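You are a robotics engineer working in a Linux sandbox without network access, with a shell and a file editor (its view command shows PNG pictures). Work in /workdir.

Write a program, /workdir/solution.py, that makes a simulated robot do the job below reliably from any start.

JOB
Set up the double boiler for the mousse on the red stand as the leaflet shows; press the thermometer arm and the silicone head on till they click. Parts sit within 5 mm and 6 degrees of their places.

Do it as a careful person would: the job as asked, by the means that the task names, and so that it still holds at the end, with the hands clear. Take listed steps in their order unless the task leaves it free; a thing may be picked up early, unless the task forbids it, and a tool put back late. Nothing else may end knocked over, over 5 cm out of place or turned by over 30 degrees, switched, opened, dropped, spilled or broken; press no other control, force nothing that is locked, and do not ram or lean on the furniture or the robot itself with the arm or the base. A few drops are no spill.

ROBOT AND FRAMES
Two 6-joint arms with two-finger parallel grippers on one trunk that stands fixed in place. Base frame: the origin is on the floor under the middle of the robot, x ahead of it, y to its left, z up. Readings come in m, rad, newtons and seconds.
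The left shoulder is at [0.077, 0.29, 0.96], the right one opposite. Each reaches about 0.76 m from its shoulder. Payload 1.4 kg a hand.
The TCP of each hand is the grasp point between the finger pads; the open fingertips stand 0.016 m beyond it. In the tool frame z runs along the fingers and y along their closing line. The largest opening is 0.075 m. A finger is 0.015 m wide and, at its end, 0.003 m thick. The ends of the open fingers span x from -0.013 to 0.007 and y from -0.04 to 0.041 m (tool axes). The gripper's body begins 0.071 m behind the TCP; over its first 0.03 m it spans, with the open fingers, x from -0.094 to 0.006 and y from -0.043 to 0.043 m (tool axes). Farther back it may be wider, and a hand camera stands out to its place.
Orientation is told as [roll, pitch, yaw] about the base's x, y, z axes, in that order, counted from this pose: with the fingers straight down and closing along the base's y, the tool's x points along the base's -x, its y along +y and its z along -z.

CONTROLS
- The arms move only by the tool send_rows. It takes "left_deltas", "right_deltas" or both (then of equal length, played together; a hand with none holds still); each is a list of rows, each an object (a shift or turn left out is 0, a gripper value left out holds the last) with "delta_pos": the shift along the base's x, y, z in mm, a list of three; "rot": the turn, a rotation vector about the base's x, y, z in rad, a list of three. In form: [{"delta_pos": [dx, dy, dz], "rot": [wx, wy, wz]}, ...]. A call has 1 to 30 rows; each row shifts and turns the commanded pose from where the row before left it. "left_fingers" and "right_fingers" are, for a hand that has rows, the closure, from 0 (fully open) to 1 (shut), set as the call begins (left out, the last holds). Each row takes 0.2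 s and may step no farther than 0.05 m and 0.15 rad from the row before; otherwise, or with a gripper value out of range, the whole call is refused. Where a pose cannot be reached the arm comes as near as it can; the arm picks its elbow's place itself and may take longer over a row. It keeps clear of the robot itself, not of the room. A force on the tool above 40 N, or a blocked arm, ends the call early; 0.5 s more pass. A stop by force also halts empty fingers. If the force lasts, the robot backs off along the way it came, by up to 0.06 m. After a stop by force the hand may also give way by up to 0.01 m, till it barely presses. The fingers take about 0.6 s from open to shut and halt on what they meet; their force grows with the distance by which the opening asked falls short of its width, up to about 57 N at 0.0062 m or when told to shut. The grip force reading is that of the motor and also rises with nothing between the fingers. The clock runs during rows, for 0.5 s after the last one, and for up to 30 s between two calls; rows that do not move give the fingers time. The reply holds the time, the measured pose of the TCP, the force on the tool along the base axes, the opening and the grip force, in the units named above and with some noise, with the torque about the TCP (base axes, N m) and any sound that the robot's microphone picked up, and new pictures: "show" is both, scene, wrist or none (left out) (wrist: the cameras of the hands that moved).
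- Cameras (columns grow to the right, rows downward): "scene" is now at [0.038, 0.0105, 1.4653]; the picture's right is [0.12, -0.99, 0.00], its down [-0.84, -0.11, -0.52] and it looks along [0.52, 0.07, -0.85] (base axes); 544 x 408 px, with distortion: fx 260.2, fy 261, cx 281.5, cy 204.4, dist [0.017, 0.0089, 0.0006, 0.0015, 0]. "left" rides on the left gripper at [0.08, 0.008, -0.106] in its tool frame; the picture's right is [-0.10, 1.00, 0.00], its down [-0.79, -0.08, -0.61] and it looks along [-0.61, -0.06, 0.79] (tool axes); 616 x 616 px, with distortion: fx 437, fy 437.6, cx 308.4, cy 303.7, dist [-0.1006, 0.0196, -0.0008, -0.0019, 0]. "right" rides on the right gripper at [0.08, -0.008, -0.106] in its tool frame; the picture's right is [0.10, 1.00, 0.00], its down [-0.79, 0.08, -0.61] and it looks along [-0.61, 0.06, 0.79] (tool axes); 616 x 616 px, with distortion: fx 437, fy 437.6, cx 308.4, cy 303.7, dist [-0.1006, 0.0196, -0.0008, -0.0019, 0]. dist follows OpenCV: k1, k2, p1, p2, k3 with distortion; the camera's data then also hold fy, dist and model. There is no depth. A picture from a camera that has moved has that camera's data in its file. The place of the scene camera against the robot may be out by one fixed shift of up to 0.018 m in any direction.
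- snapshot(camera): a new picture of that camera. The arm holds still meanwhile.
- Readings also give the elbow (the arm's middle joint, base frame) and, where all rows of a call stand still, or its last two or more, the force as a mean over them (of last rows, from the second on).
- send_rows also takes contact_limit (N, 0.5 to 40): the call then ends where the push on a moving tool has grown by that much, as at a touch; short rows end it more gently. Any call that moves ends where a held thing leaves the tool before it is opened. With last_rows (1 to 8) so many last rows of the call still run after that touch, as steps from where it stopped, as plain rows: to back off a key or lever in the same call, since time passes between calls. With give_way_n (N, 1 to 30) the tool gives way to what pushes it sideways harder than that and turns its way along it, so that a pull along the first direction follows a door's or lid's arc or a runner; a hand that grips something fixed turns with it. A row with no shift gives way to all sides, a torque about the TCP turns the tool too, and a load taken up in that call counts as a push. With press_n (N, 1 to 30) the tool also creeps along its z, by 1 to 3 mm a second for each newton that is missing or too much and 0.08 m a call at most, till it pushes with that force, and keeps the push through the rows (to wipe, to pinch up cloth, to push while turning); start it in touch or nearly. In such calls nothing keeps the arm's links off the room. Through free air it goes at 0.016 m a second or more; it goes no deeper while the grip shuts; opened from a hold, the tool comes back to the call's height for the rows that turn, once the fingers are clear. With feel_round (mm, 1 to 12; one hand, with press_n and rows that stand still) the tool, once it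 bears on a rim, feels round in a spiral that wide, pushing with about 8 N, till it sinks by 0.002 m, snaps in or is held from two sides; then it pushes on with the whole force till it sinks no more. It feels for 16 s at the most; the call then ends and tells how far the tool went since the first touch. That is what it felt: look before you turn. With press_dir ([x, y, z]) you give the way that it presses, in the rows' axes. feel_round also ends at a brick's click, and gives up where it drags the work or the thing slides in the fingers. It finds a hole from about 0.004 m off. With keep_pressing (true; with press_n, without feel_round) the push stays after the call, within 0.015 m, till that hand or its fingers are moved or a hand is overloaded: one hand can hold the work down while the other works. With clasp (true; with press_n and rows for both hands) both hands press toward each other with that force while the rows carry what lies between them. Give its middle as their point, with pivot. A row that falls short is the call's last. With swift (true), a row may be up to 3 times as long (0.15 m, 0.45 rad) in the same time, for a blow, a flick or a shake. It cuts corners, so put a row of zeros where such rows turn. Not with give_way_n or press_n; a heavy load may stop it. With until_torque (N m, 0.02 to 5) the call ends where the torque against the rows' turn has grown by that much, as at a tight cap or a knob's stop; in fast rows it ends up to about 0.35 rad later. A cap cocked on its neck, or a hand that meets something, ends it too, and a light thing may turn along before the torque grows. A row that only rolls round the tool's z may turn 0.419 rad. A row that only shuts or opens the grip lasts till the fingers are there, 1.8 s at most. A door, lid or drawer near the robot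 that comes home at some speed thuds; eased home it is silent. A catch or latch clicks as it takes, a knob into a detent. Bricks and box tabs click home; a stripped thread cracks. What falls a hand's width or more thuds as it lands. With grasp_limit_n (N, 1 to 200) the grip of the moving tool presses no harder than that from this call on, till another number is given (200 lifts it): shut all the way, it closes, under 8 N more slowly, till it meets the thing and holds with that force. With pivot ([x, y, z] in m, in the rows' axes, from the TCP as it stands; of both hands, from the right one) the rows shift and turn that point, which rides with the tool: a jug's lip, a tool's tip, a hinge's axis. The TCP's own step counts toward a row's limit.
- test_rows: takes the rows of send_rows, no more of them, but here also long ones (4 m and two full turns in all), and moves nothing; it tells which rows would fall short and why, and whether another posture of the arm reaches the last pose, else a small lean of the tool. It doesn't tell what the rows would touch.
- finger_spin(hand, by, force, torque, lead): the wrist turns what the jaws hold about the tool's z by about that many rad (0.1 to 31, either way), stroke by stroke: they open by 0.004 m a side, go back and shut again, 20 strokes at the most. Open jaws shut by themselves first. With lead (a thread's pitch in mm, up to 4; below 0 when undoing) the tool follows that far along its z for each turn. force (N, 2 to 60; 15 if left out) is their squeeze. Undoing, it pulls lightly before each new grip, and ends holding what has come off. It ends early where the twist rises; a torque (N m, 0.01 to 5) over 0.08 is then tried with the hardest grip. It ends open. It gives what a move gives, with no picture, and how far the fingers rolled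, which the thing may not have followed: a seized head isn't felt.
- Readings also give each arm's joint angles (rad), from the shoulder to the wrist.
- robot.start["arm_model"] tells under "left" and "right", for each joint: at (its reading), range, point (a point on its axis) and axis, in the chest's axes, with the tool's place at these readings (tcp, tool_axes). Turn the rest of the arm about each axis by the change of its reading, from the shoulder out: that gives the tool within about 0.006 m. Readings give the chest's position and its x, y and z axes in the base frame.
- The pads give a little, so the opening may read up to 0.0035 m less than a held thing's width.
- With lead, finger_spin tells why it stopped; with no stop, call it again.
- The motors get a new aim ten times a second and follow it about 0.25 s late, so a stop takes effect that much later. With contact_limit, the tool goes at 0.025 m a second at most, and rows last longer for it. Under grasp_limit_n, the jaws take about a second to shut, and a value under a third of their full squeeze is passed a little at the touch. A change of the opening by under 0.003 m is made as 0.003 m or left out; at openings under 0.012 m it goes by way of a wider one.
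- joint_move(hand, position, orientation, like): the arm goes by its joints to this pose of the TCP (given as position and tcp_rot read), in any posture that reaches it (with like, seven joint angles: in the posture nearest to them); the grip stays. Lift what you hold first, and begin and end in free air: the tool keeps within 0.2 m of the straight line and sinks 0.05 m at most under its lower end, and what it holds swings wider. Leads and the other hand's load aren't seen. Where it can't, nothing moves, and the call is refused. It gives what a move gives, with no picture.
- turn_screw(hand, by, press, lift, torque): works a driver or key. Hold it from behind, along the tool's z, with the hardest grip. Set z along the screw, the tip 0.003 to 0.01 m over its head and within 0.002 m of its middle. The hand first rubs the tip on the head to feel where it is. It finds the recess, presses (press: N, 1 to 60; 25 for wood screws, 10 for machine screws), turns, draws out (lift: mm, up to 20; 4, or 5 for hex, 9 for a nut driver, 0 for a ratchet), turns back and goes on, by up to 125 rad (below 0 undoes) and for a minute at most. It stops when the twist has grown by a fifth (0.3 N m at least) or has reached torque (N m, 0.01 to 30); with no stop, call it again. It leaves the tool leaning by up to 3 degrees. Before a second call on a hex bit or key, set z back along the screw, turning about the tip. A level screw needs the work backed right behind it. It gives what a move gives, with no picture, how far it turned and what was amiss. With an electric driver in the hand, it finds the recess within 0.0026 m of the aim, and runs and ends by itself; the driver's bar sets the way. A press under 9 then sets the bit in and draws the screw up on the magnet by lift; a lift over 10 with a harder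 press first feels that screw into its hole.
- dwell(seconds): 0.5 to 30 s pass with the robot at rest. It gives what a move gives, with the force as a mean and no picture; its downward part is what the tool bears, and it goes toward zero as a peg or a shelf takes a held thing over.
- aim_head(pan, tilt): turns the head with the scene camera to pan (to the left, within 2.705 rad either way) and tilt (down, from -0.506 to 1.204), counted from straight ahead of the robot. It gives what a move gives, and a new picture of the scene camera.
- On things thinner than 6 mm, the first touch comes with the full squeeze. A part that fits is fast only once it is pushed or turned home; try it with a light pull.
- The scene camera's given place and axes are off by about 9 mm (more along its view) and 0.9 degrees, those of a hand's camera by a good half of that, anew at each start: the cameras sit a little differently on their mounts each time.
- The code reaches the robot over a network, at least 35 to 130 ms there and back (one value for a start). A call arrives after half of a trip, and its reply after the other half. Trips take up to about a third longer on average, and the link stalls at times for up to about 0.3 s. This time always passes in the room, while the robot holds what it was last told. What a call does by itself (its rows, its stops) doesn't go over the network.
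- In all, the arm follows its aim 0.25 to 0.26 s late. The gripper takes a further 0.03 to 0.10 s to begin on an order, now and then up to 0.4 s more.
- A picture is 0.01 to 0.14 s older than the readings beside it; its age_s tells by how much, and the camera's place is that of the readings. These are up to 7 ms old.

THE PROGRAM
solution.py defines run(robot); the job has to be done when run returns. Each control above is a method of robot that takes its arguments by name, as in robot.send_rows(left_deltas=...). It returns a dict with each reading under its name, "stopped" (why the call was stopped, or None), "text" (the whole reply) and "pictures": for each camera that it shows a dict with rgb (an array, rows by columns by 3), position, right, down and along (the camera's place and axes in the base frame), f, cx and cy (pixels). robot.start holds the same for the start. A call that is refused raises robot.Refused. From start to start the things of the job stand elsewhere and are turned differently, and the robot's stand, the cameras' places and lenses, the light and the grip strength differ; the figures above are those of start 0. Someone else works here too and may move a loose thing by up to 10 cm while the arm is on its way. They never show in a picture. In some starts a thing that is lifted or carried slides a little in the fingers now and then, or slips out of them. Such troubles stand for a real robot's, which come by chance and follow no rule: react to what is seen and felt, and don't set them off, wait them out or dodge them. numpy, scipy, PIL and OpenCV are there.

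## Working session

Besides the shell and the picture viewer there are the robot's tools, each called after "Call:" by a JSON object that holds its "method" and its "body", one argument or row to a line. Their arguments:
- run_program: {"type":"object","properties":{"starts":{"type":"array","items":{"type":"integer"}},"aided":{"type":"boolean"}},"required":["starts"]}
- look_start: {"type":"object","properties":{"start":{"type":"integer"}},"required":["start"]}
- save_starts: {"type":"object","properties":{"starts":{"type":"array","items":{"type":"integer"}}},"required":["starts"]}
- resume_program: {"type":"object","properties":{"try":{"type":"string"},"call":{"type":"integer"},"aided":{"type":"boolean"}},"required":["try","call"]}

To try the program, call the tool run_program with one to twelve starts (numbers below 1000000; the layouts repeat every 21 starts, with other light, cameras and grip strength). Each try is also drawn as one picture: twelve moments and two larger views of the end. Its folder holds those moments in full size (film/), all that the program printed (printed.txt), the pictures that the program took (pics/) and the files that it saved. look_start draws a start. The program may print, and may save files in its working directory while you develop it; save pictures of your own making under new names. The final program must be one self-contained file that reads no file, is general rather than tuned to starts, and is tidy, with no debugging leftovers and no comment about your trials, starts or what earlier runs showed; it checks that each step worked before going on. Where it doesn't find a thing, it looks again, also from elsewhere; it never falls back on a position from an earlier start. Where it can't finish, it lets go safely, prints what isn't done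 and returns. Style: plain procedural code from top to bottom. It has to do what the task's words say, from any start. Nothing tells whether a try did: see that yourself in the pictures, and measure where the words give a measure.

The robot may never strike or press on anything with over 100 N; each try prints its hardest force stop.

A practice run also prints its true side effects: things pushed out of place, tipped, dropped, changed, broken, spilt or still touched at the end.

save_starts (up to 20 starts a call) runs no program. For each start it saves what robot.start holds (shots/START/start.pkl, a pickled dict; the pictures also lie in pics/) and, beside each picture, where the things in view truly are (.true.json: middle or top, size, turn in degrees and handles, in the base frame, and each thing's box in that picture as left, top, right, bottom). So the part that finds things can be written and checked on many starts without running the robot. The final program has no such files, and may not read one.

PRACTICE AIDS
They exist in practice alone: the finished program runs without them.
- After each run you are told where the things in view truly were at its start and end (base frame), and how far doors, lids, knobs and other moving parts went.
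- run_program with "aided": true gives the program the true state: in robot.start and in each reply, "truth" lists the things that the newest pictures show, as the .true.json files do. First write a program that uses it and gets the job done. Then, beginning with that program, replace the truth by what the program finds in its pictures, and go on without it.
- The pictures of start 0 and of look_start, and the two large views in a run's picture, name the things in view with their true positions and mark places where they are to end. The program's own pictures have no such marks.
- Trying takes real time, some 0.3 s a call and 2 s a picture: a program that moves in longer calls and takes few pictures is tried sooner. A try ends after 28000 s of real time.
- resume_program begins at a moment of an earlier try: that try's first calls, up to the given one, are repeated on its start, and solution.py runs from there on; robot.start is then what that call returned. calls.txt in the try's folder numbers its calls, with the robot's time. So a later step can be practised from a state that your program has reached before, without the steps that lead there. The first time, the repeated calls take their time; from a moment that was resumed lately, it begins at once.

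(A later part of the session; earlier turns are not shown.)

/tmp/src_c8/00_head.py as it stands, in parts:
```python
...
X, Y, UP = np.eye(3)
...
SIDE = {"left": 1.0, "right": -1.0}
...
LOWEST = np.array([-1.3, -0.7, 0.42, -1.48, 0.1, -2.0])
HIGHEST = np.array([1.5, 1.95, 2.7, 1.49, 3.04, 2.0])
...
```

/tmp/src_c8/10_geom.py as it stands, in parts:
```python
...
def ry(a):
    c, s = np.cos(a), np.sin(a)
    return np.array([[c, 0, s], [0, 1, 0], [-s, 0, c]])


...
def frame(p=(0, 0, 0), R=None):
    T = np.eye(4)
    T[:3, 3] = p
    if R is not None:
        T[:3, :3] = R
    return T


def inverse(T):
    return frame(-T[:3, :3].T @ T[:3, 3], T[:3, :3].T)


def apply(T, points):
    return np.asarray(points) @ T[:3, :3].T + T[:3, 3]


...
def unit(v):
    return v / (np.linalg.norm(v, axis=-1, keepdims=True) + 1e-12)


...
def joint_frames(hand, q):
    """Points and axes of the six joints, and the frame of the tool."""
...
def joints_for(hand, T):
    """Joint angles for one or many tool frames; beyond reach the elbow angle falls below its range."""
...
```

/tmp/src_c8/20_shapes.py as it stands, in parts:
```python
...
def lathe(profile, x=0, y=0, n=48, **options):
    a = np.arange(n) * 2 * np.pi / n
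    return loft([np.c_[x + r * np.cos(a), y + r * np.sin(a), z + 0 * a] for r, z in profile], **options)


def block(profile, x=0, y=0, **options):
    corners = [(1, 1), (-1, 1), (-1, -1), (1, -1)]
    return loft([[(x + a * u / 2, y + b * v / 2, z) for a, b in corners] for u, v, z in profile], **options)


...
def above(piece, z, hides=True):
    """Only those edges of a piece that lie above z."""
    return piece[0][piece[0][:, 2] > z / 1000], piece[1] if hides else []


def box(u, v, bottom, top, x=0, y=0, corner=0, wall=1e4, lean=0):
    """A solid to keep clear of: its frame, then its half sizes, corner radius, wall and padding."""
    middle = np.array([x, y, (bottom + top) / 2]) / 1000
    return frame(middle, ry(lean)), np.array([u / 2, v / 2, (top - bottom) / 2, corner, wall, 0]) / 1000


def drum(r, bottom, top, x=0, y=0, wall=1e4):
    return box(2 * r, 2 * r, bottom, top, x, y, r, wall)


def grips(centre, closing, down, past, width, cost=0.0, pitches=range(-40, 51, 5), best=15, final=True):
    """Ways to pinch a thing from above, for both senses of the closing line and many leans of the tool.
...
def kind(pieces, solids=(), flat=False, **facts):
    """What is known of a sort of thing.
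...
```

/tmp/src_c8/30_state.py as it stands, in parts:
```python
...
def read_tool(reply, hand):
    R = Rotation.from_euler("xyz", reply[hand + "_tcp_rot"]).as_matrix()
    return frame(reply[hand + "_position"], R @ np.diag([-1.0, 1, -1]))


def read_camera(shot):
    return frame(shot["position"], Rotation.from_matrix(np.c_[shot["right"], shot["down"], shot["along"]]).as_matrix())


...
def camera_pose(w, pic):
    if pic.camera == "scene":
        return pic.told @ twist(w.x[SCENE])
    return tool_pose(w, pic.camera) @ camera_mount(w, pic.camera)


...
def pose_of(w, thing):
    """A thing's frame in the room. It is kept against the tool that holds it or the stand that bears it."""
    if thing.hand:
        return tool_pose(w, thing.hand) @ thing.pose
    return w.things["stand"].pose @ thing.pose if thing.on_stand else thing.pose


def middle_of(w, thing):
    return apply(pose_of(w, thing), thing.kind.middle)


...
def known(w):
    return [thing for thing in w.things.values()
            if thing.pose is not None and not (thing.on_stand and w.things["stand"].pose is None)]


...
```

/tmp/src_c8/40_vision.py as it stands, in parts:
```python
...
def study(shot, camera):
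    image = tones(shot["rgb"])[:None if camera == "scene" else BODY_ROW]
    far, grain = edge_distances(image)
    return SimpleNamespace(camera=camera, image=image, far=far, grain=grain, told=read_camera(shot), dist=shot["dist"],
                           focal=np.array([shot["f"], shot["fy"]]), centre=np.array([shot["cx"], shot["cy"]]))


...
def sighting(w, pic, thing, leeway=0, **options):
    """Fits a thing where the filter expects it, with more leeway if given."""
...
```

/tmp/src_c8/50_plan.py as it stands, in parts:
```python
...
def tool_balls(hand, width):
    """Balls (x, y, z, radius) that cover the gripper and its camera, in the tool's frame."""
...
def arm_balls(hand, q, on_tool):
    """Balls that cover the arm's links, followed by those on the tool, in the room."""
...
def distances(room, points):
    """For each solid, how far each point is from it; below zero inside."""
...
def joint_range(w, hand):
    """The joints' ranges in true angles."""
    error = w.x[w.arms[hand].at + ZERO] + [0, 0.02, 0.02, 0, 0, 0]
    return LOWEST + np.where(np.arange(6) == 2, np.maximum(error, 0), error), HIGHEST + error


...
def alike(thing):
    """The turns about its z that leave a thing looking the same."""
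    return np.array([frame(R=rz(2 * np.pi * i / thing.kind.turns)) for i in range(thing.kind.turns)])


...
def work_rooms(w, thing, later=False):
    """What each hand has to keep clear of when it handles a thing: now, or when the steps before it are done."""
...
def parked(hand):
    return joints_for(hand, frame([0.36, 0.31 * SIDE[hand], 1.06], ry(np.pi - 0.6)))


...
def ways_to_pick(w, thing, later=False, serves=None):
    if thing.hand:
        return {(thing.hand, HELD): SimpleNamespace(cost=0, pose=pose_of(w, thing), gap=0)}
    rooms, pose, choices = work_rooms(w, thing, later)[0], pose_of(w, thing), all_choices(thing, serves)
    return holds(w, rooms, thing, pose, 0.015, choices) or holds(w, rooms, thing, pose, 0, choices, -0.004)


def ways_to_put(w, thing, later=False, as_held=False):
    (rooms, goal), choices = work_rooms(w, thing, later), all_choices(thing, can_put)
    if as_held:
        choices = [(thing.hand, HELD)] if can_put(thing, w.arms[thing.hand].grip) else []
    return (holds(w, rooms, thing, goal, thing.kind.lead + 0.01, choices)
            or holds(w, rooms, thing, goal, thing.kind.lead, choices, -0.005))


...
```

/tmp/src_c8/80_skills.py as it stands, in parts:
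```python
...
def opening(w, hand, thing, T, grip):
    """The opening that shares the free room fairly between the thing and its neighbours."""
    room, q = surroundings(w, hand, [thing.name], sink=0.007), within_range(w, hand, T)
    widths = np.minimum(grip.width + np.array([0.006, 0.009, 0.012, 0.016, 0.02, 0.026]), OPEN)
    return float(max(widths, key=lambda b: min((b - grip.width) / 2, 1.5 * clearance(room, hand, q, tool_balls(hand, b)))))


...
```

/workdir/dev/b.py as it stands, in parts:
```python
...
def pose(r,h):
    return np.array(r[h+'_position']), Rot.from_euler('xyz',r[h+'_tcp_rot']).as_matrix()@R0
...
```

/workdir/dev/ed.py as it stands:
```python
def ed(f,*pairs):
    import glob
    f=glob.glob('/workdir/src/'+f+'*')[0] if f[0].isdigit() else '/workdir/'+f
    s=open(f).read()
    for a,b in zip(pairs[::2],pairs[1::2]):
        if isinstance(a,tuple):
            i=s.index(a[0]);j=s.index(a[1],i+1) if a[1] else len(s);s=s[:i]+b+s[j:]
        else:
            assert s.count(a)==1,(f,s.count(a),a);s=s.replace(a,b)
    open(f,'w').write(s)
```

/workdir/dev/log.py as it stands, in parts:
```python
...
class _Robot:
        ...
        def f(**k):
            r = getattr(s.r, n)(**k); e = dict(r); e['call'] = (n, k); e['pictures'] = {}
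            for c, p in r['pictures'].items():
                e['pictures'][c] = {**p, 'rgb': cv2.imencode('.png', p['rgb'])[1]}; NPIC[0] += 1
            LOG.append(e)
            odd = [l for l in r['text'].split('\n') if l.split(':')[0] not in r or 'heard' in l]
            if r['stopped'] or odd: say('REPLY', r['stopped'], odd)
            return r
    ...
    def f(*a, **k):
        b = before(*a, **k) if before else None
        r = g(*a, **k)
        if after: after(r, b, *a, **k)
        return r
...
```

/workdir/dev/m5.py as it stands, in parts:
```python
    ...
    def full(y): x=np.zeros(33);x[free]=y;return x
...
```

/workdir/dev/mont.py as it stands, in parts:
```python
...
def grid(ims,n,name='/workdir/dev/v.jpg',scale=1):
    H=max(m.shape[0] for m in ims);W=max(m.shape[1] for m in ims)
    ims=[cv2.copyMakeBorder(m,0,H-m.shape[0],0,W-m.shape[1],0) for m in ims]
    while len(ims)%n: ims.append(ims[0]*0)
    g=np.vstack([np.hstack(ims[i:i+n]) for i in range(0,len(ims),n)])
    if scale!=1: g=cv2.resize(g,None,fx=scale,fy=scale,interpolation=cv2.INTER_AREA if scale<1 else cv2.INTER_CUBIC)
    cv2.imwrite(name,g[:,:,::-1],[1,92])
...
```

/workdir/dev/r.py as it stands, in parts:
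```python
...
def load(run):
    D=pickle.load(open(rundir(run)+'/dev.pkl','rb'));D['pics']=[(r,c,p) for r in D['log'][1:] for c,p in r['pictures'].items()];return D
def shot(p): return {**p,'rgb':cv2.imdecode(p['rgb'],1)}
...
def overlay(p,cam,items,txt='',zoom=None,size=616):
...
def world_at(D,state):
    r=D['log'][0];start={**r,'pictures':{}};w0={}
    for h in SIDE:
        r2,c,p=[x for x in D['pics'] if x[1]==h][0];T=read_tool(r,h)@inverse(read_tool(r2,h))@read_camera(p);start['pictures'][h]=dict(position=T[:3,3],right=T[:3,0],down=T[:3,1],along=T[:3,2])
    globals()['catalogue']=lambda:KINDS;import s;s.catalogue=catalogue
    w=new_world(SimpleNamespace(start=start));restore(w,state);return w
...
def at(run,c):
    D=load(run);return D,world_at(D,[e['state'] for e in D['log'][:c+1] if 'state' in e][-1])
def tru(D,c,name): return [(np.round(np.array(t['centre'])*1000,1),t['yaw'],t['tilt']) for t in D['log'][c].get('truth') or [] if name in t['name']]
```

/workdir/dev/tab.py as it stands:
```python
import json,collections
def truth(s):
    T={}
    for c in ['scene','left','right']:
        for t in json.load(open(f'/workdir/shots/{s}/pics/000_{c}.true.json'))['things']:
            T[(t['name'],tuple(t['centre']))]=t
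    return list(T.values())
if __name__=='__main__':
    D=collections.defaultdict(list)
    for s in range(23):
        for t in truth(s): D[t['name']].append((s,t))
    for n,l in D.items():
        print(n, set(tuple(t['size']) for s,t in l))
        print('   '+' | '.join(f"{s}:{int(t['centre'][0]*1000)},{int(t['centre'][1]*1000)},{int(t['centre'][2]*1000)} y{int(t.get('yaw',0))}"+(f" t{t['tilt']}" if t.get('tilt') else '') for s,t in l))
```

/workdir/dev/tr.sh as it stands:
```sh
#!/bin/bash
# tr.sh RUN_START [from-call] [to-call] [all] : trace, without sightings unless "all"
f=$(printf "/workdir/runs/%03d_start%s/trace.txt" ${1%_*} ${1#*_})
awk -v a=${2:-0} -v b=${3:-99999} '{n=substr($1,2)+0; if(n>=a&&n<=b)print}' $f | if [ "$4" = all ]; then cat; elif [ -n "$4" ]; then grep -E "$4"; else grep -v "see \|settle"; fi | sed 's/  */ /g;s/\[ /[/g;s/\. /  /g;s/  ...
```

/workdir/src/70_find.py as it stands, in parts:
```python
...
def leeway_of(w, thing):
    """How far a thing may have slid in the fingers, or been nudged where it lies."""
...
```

View /workdir/dev/v.jpg

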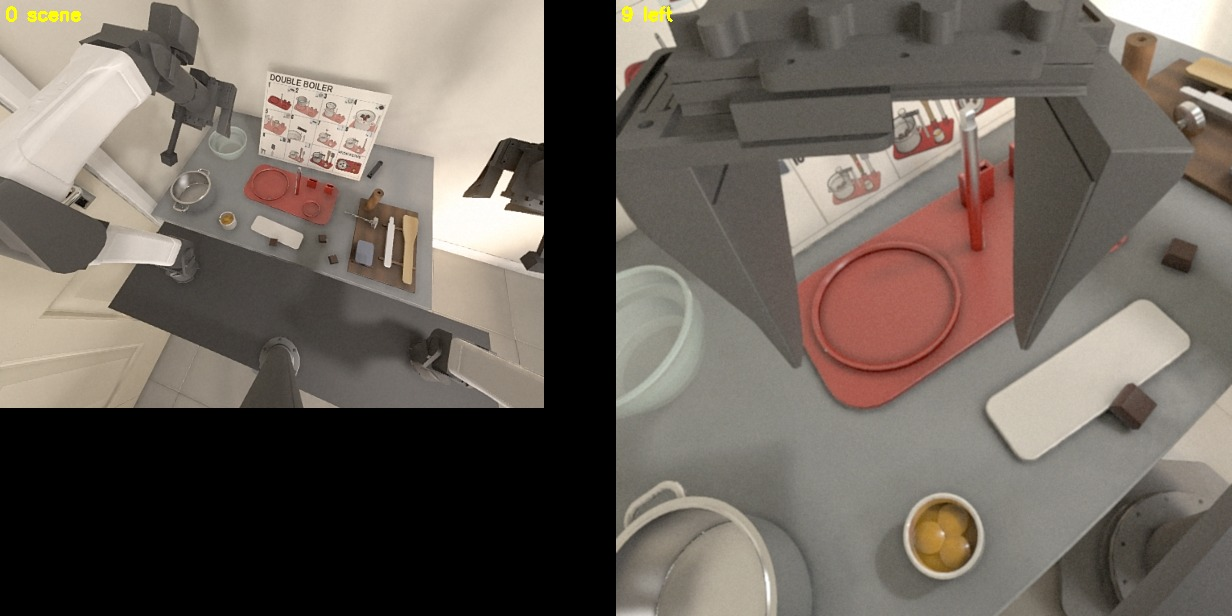

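```bash
cd /workdir/dev; grep -n "box(550\|box(5[0-9]*, 8" /tmp/src_c6/50_plan.py /tmp/src_c7/50_plan.py; cat > q9.py <<'E'
from r import *
# wrist pictures that look toward the robot's platform
ims=[];best=[]
for run in ['35_60','35_46','34_58','35_56','35_50','34_44']:
    D=load(run)
    for i,(r,c,p) in enumerate(D['pics']):
        if c=='scene' or 'state' not in r: continue
        C=read_camera(p);P=apply(inverse(C),np.c_[np.full(9,.13),np.linspace(-.3,.3,9),np.full(9,.87)])
        u=P[:,:2]/np.maximum(P[:,2:],1e-3)*437+308;n=((u>0)&(u<[616,420])).all(1).sum()
        if n>2: best.append((n,run,i,C[:3,3].round(2)))
print(len(best),sorted(best,key=lambda b:-b[0])[:16])
E
python3 q9.py | sed 's/np.int64//g;s/array//g'
```

```text
/tmp/src_c6/50_plan.py:82:    solids += [box(520, 840, 0, 900, -100), drum(60, 0, 1600), drum(55, 0, 1010, 60, 300), drum(55, 0, 1010, 60, -300),
/tmp/src_c7/50_plan.py:82:    solids += [box(550, 850, 0, 905, -100), drum(60, 0, 1600), drum(55, 0, 1010, 60, 300), drum(55, 0, 1010, 60, -300),
19 [((4), '34_58', 25, ([0.25, 0.29, 1.07])), ((4), '34_58', 27, ([0.2 , 0.26, 1.08])), ((4), '34_58', 161, ([0.44, 0.4 , 1.01])), ((4), '34_58', 163, ([0.44, 0.4 , 1.01])), ((4), '34_58', 165, ([0.28, 0.45, 1.1 ])), ((4), '34_44', 113, ([0.53, 0.18, 1.05])), ((4), '34_44', 115, ([0.53, 0.18, 1.05])), ((4), '34_44', 117, ([0.53, 0.18, 1.05])), ((3), '35_46', 46, ([ 0.57, -0.2 ,  0.84])), ((3), '35_46', 48, ([ 0.57, -0.2 ,  0.84])), ((3), '35_46', 113, ([0.46, 0.33, 1.02])), ((3), '35_46', 115, ([0.46, 0.33, 1.02])), ((3), '35_46', 117, ([0.46, 0.33, 1.02])), ((3), '35_46', 119, ([0.46, 0.33, 1.02])), ((3), '34_58', 19, ([0.2 , 0.25, 1.07])), ((3), '34_58', 21, ([0.25, 0.29, 1.07]))]
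```

```bash
cd /workdir/dev && cat > q9.py <<'E'
from r import *
ims=[]
for run,i in [('35_46',46),('34_44',113),('34_58',161)]:
    D=load(run);r,c,p=D['pics'][i];w=world_at(D,r['state']);pic=study(shot(p),c)
    K=kind([block([(550,850,700),(550,850,905)],-100,spacing=8)])
    ims.append(overlay(p,c,[(K,inverse(camera_pose(w,pic)),1)],run,size=560))
grid(ims,3)
E
python3 q9.py; grep -h "robot's body\|would meet" ../runs/*/trace.txt | cut -c1-260 | tail -5;  grep -l "robot's body" ../runs/*/trace.txt
```

```text
[134 t364 p55] REPLY stopped in row 24 (left hand): the arm was blocked (arm near the robot's body); the commanded pose is now the measured one []
../runs/023_start39/trace.txt
```

View /workdir/dev/v.jpg

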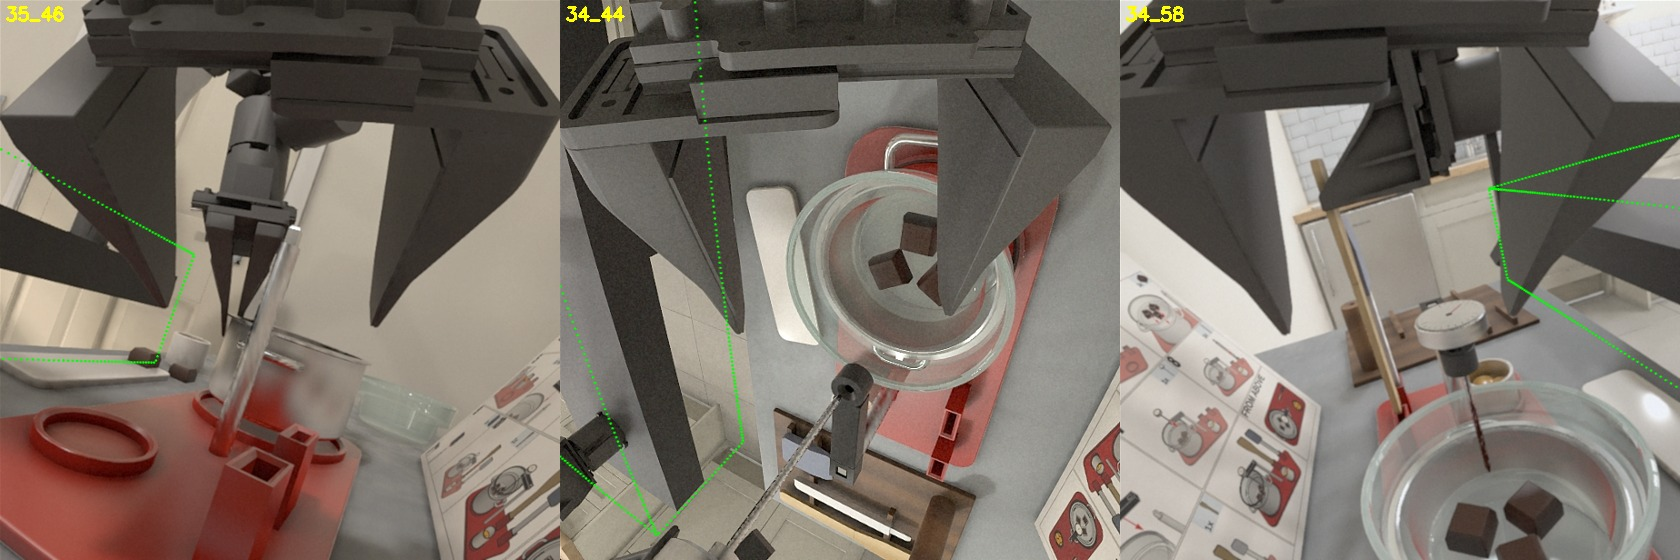

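```bash
cd /workdir/dev && cat > q9.py <<'E'
from r import *
np.set_printoptions(precision=3)
def rays(run,i,pts):
    D=load(run);r,c,p=D['pics'][i];w=world_at(D,r['state']);pic=study(shot(p),c);C=camera_pose(w,pic)
    u=(559-np.array(pts,float))*616/560 if c!='scene' else np.array(pts,float)
    K=np.array([[p['f'],0,p['cx']],[0,p['fy'],p['cy']],[0,0,1]]);n=cv2.undistortPoints(u[:,None],K,np.array(p['dist']))[:,0]
    return C[:3,3],np.c_[n,np.ones(len(n))]@C[:3,:3].T
A=rays('35_46',46,[(0,204),(175,279),(0,265),(165,305)]);B=rays('34_44',113,[(0,165),(116,513),(90,255),(142,487)]);S=rays('35_60',0,[(240,248),(400,302)])
def meet(a,i,b,j):
    t=np.linalg.solve(np.c_[a[1][i][::2],-b[1][j][::2]],(b[0]-a[0])[::2]);return a[0]+t[0]*a[1][i],b[0]+t[1]*b[1][j]
for i in range(4): print(*meet(A,i,B,i))
print(*meet(A,0,S,0),*meet(B,1,S,1))
D=load('23_39');e=D['log'][134];q=joints_for('left',read_tool(e,'left'));b=arm_balls('left',q,tool_balls('left',.03));print(np.degrees(q),e['left_position']);print(b[np.argsort(b[:,0]-b[:,3])[:9]])
E
python3 q9.py
```

```text
[0.142 0.079 0.858] [0.142 0.109 0.858]
[0.15  0.434 0.852] [ 0.15  -0.466  0.852]
[0.167 0.087 0.798] [ 0.167 -0.003  0.798]
[0.168 0.405 0.802] [ 0.168 -0.44   0.802]
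[0.164 0.065 0.857] [0.164 0.192 0.857] [ 0.165 -0.44   0.86 ] [ 0.165 -0.236  0.86 ]
[ 60.534  43.926  99.503  65.004 109.515 -12.042] [0.2394, 0.113, 0.8094]
[[ 0.124  0.187  1.074  0.05 ]
 [ 0.142  0.155  1.112  0.05 ]
 [ 0.16   0.123  1.15   0.05 ]
 [ 0.192  0.066  1.162  0.042]
 [ 0.205  0.043  1.127  0.042]
 [ 0.218  0.021  1.093  0.042]
 [ 0.201  0.055  0.87   0.02 ]
 [ 0.207  0.034  0.856  0.02 ]
 [ 0.23  -0.001  1.058  0.042]]
```

```bash
cd /workdir/dev && ./tr.sh 35_60 0 100 "SURV|MOVE|chunk 1" | tail -12; ./tr.sh 23_39 0 200 "MOVE|SETB"; cat > q8.py <<'E'
from r import *
D=load('35_60');w=world_at(D,[e['surveyed'] for e in D['log'] if 'surveyed' in e][0]);t=w.things['chunk 1'];print(t.pose[:3])
for later in (False,True):
    W=ways_to_pick(w,t,later);print(later,[(k,round(float(v.cost),1),round(v.gap*1000),np.degrees(joints_for(k[0],v.pose@t.kind.grips[k[1]].tool)).round()) for k,v in sorted(W.items(),key=lambda kv:kv[1].cost)[:4]])
E
python3 q8.py
```

```text
[94 p39] SETBACK no grip reaches the chunk 1
[94 p39] AGAIN chunk 1
[96 p40] see r40 chunk 1 m0.75 w0.73 s2 sh1.00 [-0.6 1 0.3] [1.7 0.2 -0.3]
[96 p40] see r40 chunk 1 m0.85 w0.82 s2 sh1.00 wide [-0.1 2.4 -7.7] [-2.4 3.5 0.6]
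[96 p40] AGAIN done chunk 1 [0.1 2.7 -7.1] 
[96 p40] SETBACK no grip reaches the chunk 1
[97 p40] AGAIN chunk 1
[99 p41] see r41 chunk 1 m0.66 w0.53 s0 sh1.00 [0.2 0.2 -1 ] [0.7 0.3 -0.1]
[99 p41] see r41 chunk 1 m0.83 w0.81 s1 sh1.00 wide [-0.5 -1.8 7.3] [-0.4 1 0.3]
[99 p41] AGAIN done chunk 1 [-0.4 -2 6.9] 
[99 p41] SETBACK no grip reaches the chunk 1
[100 p41] AGAIN chunk 1
[41 p18] MOVE pot left gap 34 grip [59.7 21.7 62 ] from [308 453 741.] q [-13 16 129 26 101 3.]
[46 p20] SETBACK the pot is not where it was
[53 p23] MOVE pot left gap 49 grip [59.7 21.7 62 ] from [356 391 741.] q [-0 25 116 33 104 17.]
[65 p27] MOVE pot left gap 0 grip [59.7 21.7 62 ] from [356 390 775.] q [-0 21 113 41 104 17.]
[80 p35] MOVE bowl left gap 29 grip [73.5 0 58 ] from [552 430 739.] q [-18 41 88 43 103 68.]
[93 p39] MOVE bowl left gap 0 grip [73.5 0 58 ] from [545 427 761.] q [-18 39 85 49 103 68.]
[107 p45] MOVE chunk 1 left gap 10 grip [0 0 5.] from [293 -30 740.] q [55 43 98 30 87 -16.]
[120 p49] MOVE chunk 1 left gap 0 grip [0 0 5.] from [293 -28 777.] q [55 39 95 37 87 -16.]
[132 p55] MOVE chunk 2 left gap 1 grip [0 0 5.] from [228 123 746.] STOP [353 425 740.] q [64 52 102 58 113 -7.]
[142 p55] SETBACK the left arm was stopped on its way
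[145 p56] MOVE chunk 2 left gap 1 grip [0 0 5.] from [228 123 745.] STOP [336 444 740.] q [28 38 118 41 72 31.]
[149 p58] SETBACK the chunk 2 lies differently
[152 p59] MOVE chunk 2 left gap 3 grip [0 0 5.] from [226 123 750.] STOP [357 338 740.] q [29 35 120 40 74 34.]
[162 p63] MOVE chunk 2 left gap 0 grip [0 0 5.] from [228 122 785.] STOP [357 338 740.] q [29 29 119 47 74 34.]
[170 p64] MOVE chunk 2 left gap 10 grip [0 0 5.] from [357 338 740.] q [-7 24 131 16 102 54.]
[181 p68] MOVE chunk 2 left gap 0 grip [0 0 5.] from [358 338 776.] q [-6 17 129 24 103 54.]
[192 p74] MOVE chunk 3 left gap 10 grip [0 0 5.] from [234 -80 742.] q [60 45 93 42 65 -90.]
[[ 0.94 -0.13 -0.31  0.23]
 [ 0.14  0.99  0.02  0.12]
 [ 0.31 -0.06  0.95  0.75]]
False []
True []
```

```bash
cd /workdir/dev && cat > q8.py <<'E'
from r import *
D,w=at('35_60',105);t=w.things['chunk 1']
rooms=work_rooms(w,t)[0];h='left';lo,hi=joint_range(w,h)
names=sum([[o.name]*len(o.kind.solids) for o in known(w) if o is not t],[])+['table','platform']+['x']*99
for k in (0,3):
  for i,g in enumerate(t.kind.grips[:13]):
        P=(t.pose@alike(t))[k];q=joints_for(h,P@g.tool);sp=np.minimum(q-lo,hi-q)
        b=arm_balls(h,q,tool_balls(h,g.width+.008));d=distances(rooms[h],b[:,:3])-b[:,3];j=np.unravel_index(d.argmin(),d.shape)
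        print(k,i,np.degrees(np.arccos(-(P@g.tool)[2,2])).round(),round(sp.min(),2),round(d.min()*1000),names[j[0]],j[1],b[j[1]])
print(ways_to_put(w,t).keys().__len__(),len(ways_to_pick(w,t)))
E
python3 q8.py
```

```text
0 0 28.0 0.7 -8 bowl 9 [0.39 0.13 0.87 0.04]
0 1 23.0 0.62 -15 platform 10 [0.19 0.14 0.91 0.03]
0 2 18.0 0.54 -26 platform 10 [0.17 0.14 0.91 0.03]
0 3 13.0 0.47 -31 platform 10 [0.16 0.14 0.9  0.03]
0 4 9.0 0.39 -37 platform 10 [0.15 0.14 0.89 0.03]
0 5 6.0 0.32 -44 platform 10 [0.13 0.14 0.89 0.03]
0 6 7.0 0.26 -53 platform 10 [0.12 0.13 0.88 0.03]
0 7 10.0 0.19 -62 platform 10 [0.11 0.13 0.87 0.03]
0 8 14.0 0.13 -73 platform 10 [0.1  0.13 0.86 0.03]
0 9 19.0 0.08 -83 platform 10 [0.09 0.13 0.85 0.03]
0 10 24.0 0.03 -94 platform 10 [0.09 0.12 0.84 0.03]
0 11 29.0 -0.01 -106 platform 10 [0.08 0.12 0.83 0.03]
0 12 34.0 -0.04 -119 platform 10 [0.07 0.12 0.81 0.03]
3 0 36.0 0.4 -11 platform 29 [0.18 0.06 0.82 0.02]
3 1 31.0 0.41 -13 platform 29 [0.18 0.06 0.83 0.02]
3 2 27.0 0.41 -16 platform 29 [0.18 0.07 0.83 0.02]
3 3 23.0 0.42 -17 platform 29 [0.18 0.08 0.83 0.02]
3 4 19.0 0.43 -19 platform 29 [0.18 0.09 0.84 0.02]
3 5 16.0 0.44 -21 platform 29 [0.17 0.09 0.84 0.02]
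3 6 14.0 0.38 -23 platform 29 [0.17 0.1  0.84 0.02]
3 7 13.0 0.29 -24 platform 29 [0.17 0.11 0.84 0.02]
3 8 14.0 0.2 -25 platform 29 [0.17 0.12 0.84 0.02]
3 9 17.0 0.12 -26 platform 29 [0.17 0.13 0.84 0.02]
3 10 21.0 0.03 -27 platform 29 [0.17 0.14 0.84 0.02]
3 11 25.0 -0.05 -28 platform 29 [0.17 0.15 0.84 0.02]
3 12 29.0 -0.12 -29 platform 29 [0.17 0.15 0.83 0.02]
10 0
```

```bash
cd /workdir/dev && sed -n '/^def gather/,/^def supports/p' ../src/50_plan.py | head -32; python3 - <<'E'
from ed import ed
ed('20','def box(u, v, bottom, top, x=0, y=0, corner=0, wall=1e4, lean=0):','def box(u, v, bottom, top, x=0, y=0, corner=0, wall=1e4, lean=0, padding=0):','corner, wall, 0]) / 1000','corner, wall, padding]) / 1000',
'grips((0, 0, 5), Y, -UP, 3.5, 26, best=20) + grips((0, 0, 5), Y, UP, 6, 26, 1)','grips((0, 0, 5), Y, -UP, 3.5, 26, 0, range(-55, 51, 5), 20) + grips((0, 0, 5), Y, UP, 6, 26, 1)')
ed('50','''    solids += [box(550, 850, 0, 905, -100), drum(60, 0, 1600), drum(55, 0, 1010, 60, 300), drum(55, 0, 1010, 60, -300),
               box(3000, 200, 0, 2000, 0, limit + 100), box(500, 200, 900, 1080, 0, limit + 50)]''','''    solids += [box(3000, 200, 0, 2000, 0, limit + 100), box(500, 200, 900, 1080, 0, limit + 50),
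               box(530, 860, 0, 858, -100, padding=16), drum(60, 0, 1600)]
    solids += [drum(r, 0, top, 60, 300 * side) for r, top in [(55, 1010), (80, 900)] for side in SIDE.values()]''')
E
./tr.sh 35_46 0 999 "MOVE th |SETB|REPLY|AGAIN done|PLACED th" | cut -c1-200
```

```text
def gather(solids):
    frames = np.array([T for T, _ in solids])
    return frames[:, :3, :3], frames[:, None, :3, 3], np.array([sizes for _, sizes in solids]).T[:, :, None]


def distances(room, points):
    """For each solid, how far each point is from it; below zero inside."""
    axes, middles, (half_x, half_y, half_z, corner, wall, padding) = room
    local = np.abs((points - middles) @ axes)
    x, y, z = local[..., 0] - half_x + corner, local[..., 1] - half_y + corner, local[..., 2] - half_z
    flat = np.sqrt(np.maximum(x, 0) ** 2 + np.maximum(y, 0) ** 2) + np.minimum(np.maximum(x, y), 0) - corner
    flat = np.maximum(flat, -flat - wall)
    d = np.sqrt(np.maximum(flat, 0) ** 2 + np.maximum(z, 0) ** 2) + np.minimum(np.maximum(flat, z), 0)
    return d - padding


def solids_of(w, things):
    return [(pose @ T, sizes) for thing in things for pose in [pose_of(w, thing)] for T, sizes in thing.kind.solids]


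def ball_solids(balls, padding):
    return [(frame(ball[:3]), np.array([0, 0, 0, 0, 10, ball[3] + padding])) for ball in balls]


def table_solid(rise=0.0):
    return box(2000, 3000, 0, 1000 * (TABLE + rise), 1100)


def supports(w):
[277 p117] REPLY None ['heard: snap']
[281 p119] PLACED th arm [0.3 0.2 -0.1 -0.1 0.8 -0.5] click 
[284 p120] SETBACK the th lies differently
[287 p121] AGAIN done th [-14.6 0.8 2.1] 
[289 p122] SETBACK the th lies differently
[292 p123] AGAIN done th [-9.6 2.8 -1.7] 
[294 p124] SETBACK the th lies differently
[297 p125] AGAIN done th [-10.4 0.3 -1.3] 
[299 p126] SETBACK the th lies differently
[302 p127] AGAIN done th [-11.1 1.5 -2 ] 
[304 p128] SETBACK the th lies differently
[307 p129] AGAIN done th [-8 3.2 0.6] 
[387 p160] PLACED th [-0.3 -0.5 0.5 -0.5 -0.6 -0 ] 
[449 p182] REPLY None ['heard: snap']
[469 p188] SETBACK no free way for the right hand
[472 p190] SETBACK no free way for the right hand
[491 p193] SETBACK the right arm was stopped on its way
[493 p194] AGAIN done beech sp [-0.1 -0.7 -4 ] 
```

```bash
cd /workdir/dev && ./tr.sh 35_46 280 500 "MOVE|fingers" | cut -c1-150; python3 - <<'E'
from r import *
D=load('35_46');last=None
for c,e in enumerate(D['log']):
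    t=tru(D,c,'dial')
    if t and c<330 and (last is None or np.abs(t[0][0]-last).max()>6): last=t[0][0];print(c,round(e['t']),*t[0],end='; ')
print()
for c in range(465,492):
    e=D['log'][c]
    if 'reach' in e['text'] or e['stopped']: print(c,[l for l in e['text'].split('\n') if 'reach' in l][0][:250])
E
```

```text
[281 p119] MOVE th right gap 5 grip [0 0 109.] from [716 -196 741.] STOP [357 326 741.] q [18 53 86 1 113 -2.]
[287 p121] MOVE th right gap 4 grip [0 0 109.] from [714 -196 738.] STOP [381 327 741.] q [20 55 83 4 120 -8.]
[292 p123] MOVE th right gap -0 grip [0 0 109.] from [717 -194 730.] STOP [352 349 741.] q [20 54 89 -6 117 -12.]
[297 p125] MOVE th right gap -2 grip [0 0 109.] from [717 -194 727.] STOP [352 336 741.] q [20 58 78 8 118 -8.]
[302 p127] MOVE th right gap -1 grip [0 0 109.] from [715 -195 725.] STOP [478 -122 741.] q [20 58 78 9 118 -7.]
[307 p129] MOVE th right gap -2 grip [0 0 109.] from [718 -193 725.] STOP [480 -109 741.] q [19 55 86 -2 116 -11.]
[320 p131] fingers right 0 -> 38.4 28.7
[323 p133] MOVE th right gap 0 grip [0 0 109.] from [713 -197 761.] STOP [480 -109 741.] q [20 49 87 3 116 -11.]
[331 p134] fingers right 45 -> 44.4 0.2
[332 p134] MOVE th left gap 20 grip [0 0 109.] from [480 -110 742.] q [57 56 72 36 114 55.]
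[341 p136] fingers left 0 -> 38.1 28.3
[344 p138] MOVE th left gap 0 grip [0 0 109.] from [476 -111 776.] q [58 54 67 44 114 56.]
[385 p158] fingers left 65 -> 65.4 0.1
[387 p160] MOVE sp handle right gap 10 grip [0 0 120.] from [417 -220 765.] q [3 71 41 70 90 21.]
[402 p162] fingers right 0 -> 18.9 50.2
[405 p164] MOVE sp handle right gap 0 grip [0 0 120.] from [421 -220 806.] q [4 70 33 77 91 21.]
[424 p172] fingers right 0 -> 19.8 4.8
[426 p172] fingers right 26 -> 25.8 0.1
[428 p174] MOVE silicone head right gap 9 grip [0 0 34.] from [417 -172 766.] q [17 51 78 51 90 17.]
[437 p176] fingers right 0 -> 46.8 49.5
[440 p178] MOVE silicone head right gap 0 grip [0 0 34.] from [420 -171 798.] q [16 49 74 58 90 17.]
[452 p182] fingers right 0 -> 49.8 5.2
[454 p182] fingers right 75 -> 75.0 0.1
[456 p184] MOVE beech sp right gap 18 grip [0 0 90.] from [402 -303 762.] STOP [310 221 743.] q [-0 29 132 -26 90 -0.]
[466 p186] fingers right 0 -> 24.9 25.1
[469 p188] MOVE beech sp right gap 0 grip [0 0 90.] from [402 -302 800.] STOP [314 211 743.] q [-0 23 131 -19 90 -0.]
[472 p190] MOVE beech sp right gap 0 grip [0 0 90.] from [402 -302 835.] STOP [287 224 743.] q [-0 17 129 -10 90 -0.]
[475 p192] MOVE beech sp right gap 0 grip [0 0 90.] from [402 -302 870.] STOP [295 212 743.] q [-0 12 125 -2 90 -0.]
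[483 p193] fingers right 52 -> 51.9 0.1
[493 p194] MOVE beech sp left gap 8 grip [0 0 184.] from [299 214 745.] q [-8 53 82 51 88 30.]
0 0 [ 660. -206.  755.] -74.0 75; 321 872 [ 657. -208.  786.] -72.0 74; 324 879 [ 417. -124.  772.] -83.0 83; 327 883 [ 423. -116.  771.] -88.0 88; 328 884 [ 421. -119.  758.] -87.0 88; 
486 right hand out of reach, approached as far as the arm can: row 2 (row 2: the arm would meet the other arm; short by 0.01 m and 0.0 rad)
488 right hand out of reach, approached as far as the arm can: row 1 (row 1: the arm would meet the other arm; short by 0.012 m and 0.017 rad)
490 right hand out of reach, approached as far as the arm can: row 1 (row 1: the arm would meet the other arm; short by 0.014 m and 0.017 rad)
```

```bash
cd /workdir/dev && ./tr.sh 35_46 281 293 "see.* th m" | cut -c1-150; python3 r.py 35_46 "[120,121,122,123]" 4 420 thermometer; cat > q8.py <<'E'
from r import *
np.set_printoptions(precision=3)
D,w=at('35_46',486)
for c in (484,485,486,490):
    e=D['log'][c];Q={h:joints_for(h,read_tool(e,h)) for h in SIDE};B={h:arm_balls(h,Q[h],tool_balls(h,.075)) for h in SIDE}
    d=np.linalg.norm(B['left'][:,None,:3]-B['right'][:,:3],axis=2)-B['left'][:,3:]-B['right'][:,3];j=np.unravel_index(d.argmin(),d.shape)
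    print(c,e['call'][0],e['left_position'],e['right_position'],d.min().round(3),j[0],j[1],B['left'][j[0]],B['right'][j[1]])
print(joint_frames('left',Q['left'])[0])
E
python3 q8.py
```

```text
484 send_rows [0.3712, 0.3102, 1.0749] [0.3635, 0.2462, 0.8071] 0.054 62 9 [0.376 0.271 1.059 0.002] [0.312 0.233 0.996 0.042]
485 send_rows [0.3712, 0.3102, 1.075] [0.3654, 0.2473, 0.8564] 0.022 104 9 [0.355 0.266 1.09  0.005] [0.314 0.233 1.046 0.042]
486 send_rows [0.3712, 0.3102, 1.075] [0.3675, 0.2493, 0.8713] 0.011 116 9 [0.35  0.263 1.098 0.007] [0.315 0.234 1.06  0.042]
490 send_rows [0.3712, 0.3102, 1.0752] [0.367, 0.2472, 0.8725] 0.01 116 9 [0.35  0.263 1.099 0.007] [0.316 0.234 1.062 0.042]
[[0.06  0.3   0.96 ]
 [0.08  0.3   0.96 ]
 [0.017 0.299 1.216]
 [0.257 0.304 1.291]
 [0.303 0.304 1.233]
 [0.303 0.304 1.233]]
```

View /workdir/dev/v.jpg

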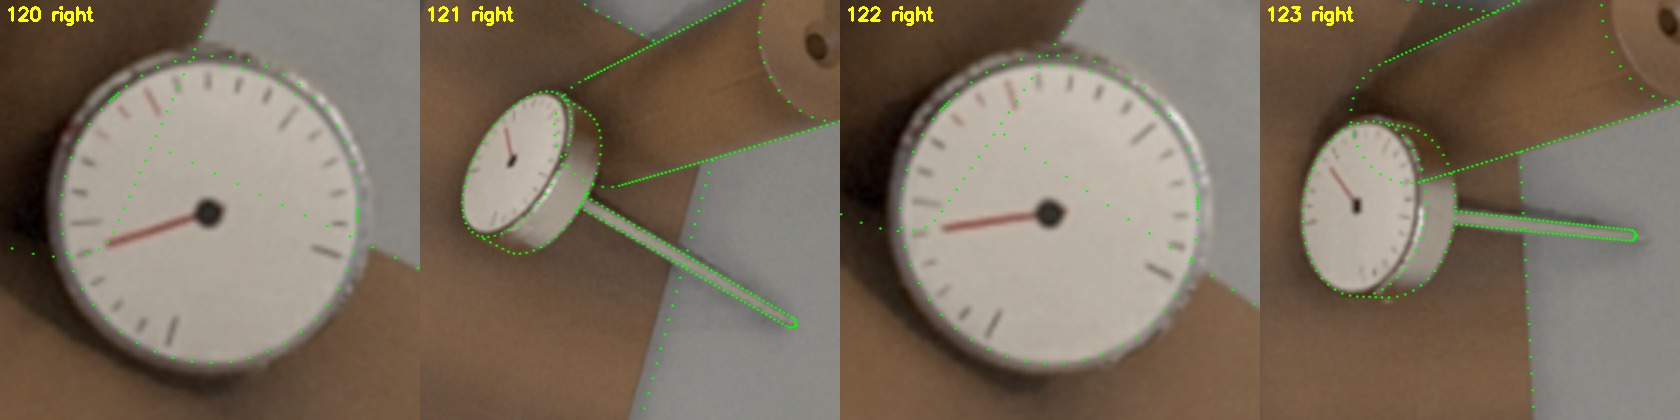

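```bash
cd /workdir/dev && cat > q10.py <<'E'
# refit thermometer at logged pictures: match and depth error against truth
from r import *
rows=[]
for run in sys.argv[1:]:
    D=load(run)
    for i,(r,c,p) in enumerate(D['pics']):
        if c=='scene' or 'state' not in r or not any(e[0]==i and e[1]=='thermometer' and e[3]>.55 for e in D['ev']): continue
        tr=[t for t in r.get('truth') or [] if 'dial' in t['name']];w=world_at(D,r['state']);t=w.things['thermometer']
        if not tr or t.pose is None or np.linalg.norm(middle_of(w,t)-tr[0]['centre'])>.03: continue
        pic=study(shot(p),c);f=sighting(w,pic,t,leeway_of(w,t),least=.4)
        if not f: continue
        C=camera_pose(w,pic);d0=np.linalg.norm(apply(pose_of(w,t),[0,0,.11])-C[:3,3]);d1=np.linalg.norm(apply(f.T,[0,0,.11]))
        rows.append((t.hand==c,d0,-unit(f.T[:3,3]+.11*f.T[:3,2])@f.T[:3,2],f.match,f.weakest,(d1-d0)*1000))
R=np.array(rows)
for nm,m in [('held',R[:,0]>0),('near face-on',(R[:,0]==0)&(R[:,1]<.25)&(R[:,2]>.8)),('near side',(R[:,0]==0)&(R[:,1]<.25)&(R[:,2]<=.8)),('far face',(R[:,1]>.25)&(R[:,2]>.8)),('far side',(R[:,1]>.25)&(R[:,2]<=.8))]:
    print(nm,m.sum(),np.percentile(R[m,3],[10,50]),np.percentile(R[m,4],[10,50]),np.percentile(R[m,5],[5,50,95]))
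E
python3 q10.py 35_{46,68,49,50} 34_{61,69,75}; python3 - <<'E'
from ed import ed
ed('20','lathe([(19.4, 104), (19.4, 114)])],','lathe([(19.4, 104), (19.4, 114)]), above(lathe([(17.8, 113), (17.8, 114)]), 113.9, False)],',
'match=0.55)','match=0.55, snug=0.042)','press=4, colour=(0.3, 0.16, -0.27))','press=4, snug=0.053,\n        colour=(0.3, 0.16, -0.27))',
'''mouth and glass: radius and
    height of a vessel's opening.''','''snug: how far it is turned in
    its socket; mouth and glass: radius and height of a vessel's opening.''')
ed('80','np.copysign(0.042, turn)','np.copysign(thing.kind.snug, turn)')
ed('50','''def parked(hand):
    return joints_for(hand, frame([0.36, 0.31 * SIDE[hand], 1.06], ry(np.pi - 0.6)))''','''def parked(hand, height=1.15):
    return joints_for(hand, frame([0.36, 0.31 * SIDE[hand], height], ry(np.pi - 0.85)))''','"q": parked(hand)}','"q": parked(hand, 1.06)}')
E
python3 q10.py 35_{46,68,49,50} 34_{61,69,75}; python3 -c "
from s import *
print(parked('left'),parked('left',1.06),LOWEST,HIGHEST,joint_frames('left',parked('left'))[0][2:5])"
```

```text
held 45 [0.74 0.78] [0.66 0.72] [-3.87  0.09  3.63]
near face-on 11 [0.8  0.89] [0.65 0.86] [-1.21  7.51 12.77]
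near side 45 [0.72 0.81] [0.68 0.76] [-3.64 -0.16  6.31]
far face 4 [0.85 0.86] [0.78 0.81] [-4.96  0.05  0.46]
far side 49 [0.78 0.86] [0.71 0.84] [-4.25 -0.61  1.15]
held 45 [0.74 0.79] [0.67 0.74] [-4.95 -0.33  2.05]
near face-on 12 [0.75 0.8 ] [0.67 0.75] [-10.87  -5.03   1.33]
near side 44 [0.73 0.82] [0.69 0.76] [-3.29 -0.36  6.  ]
far face 4 [0.69 0.72] [0.64 0.68] [-6.46  0.08  0.45]
far side 50 [0.74 0.84] [0.68 0.79] [-6.33 -0.98  1.17]
[-0.05 -0.33  1.59  1.03  1.53 -0.03] [-0.05 -0.46  2.05  0.7   1.53 -0.03] [-1.3  -0.7   0.42 -1.48  0.1  -2.  ] [1.5  1.95 2.7  1.49 3.04 2.  ] [[-0.01  0.3   1.21]
 [ 0.21  0.31  1.34]
 [ 0.26  0.31  1.29]]
```

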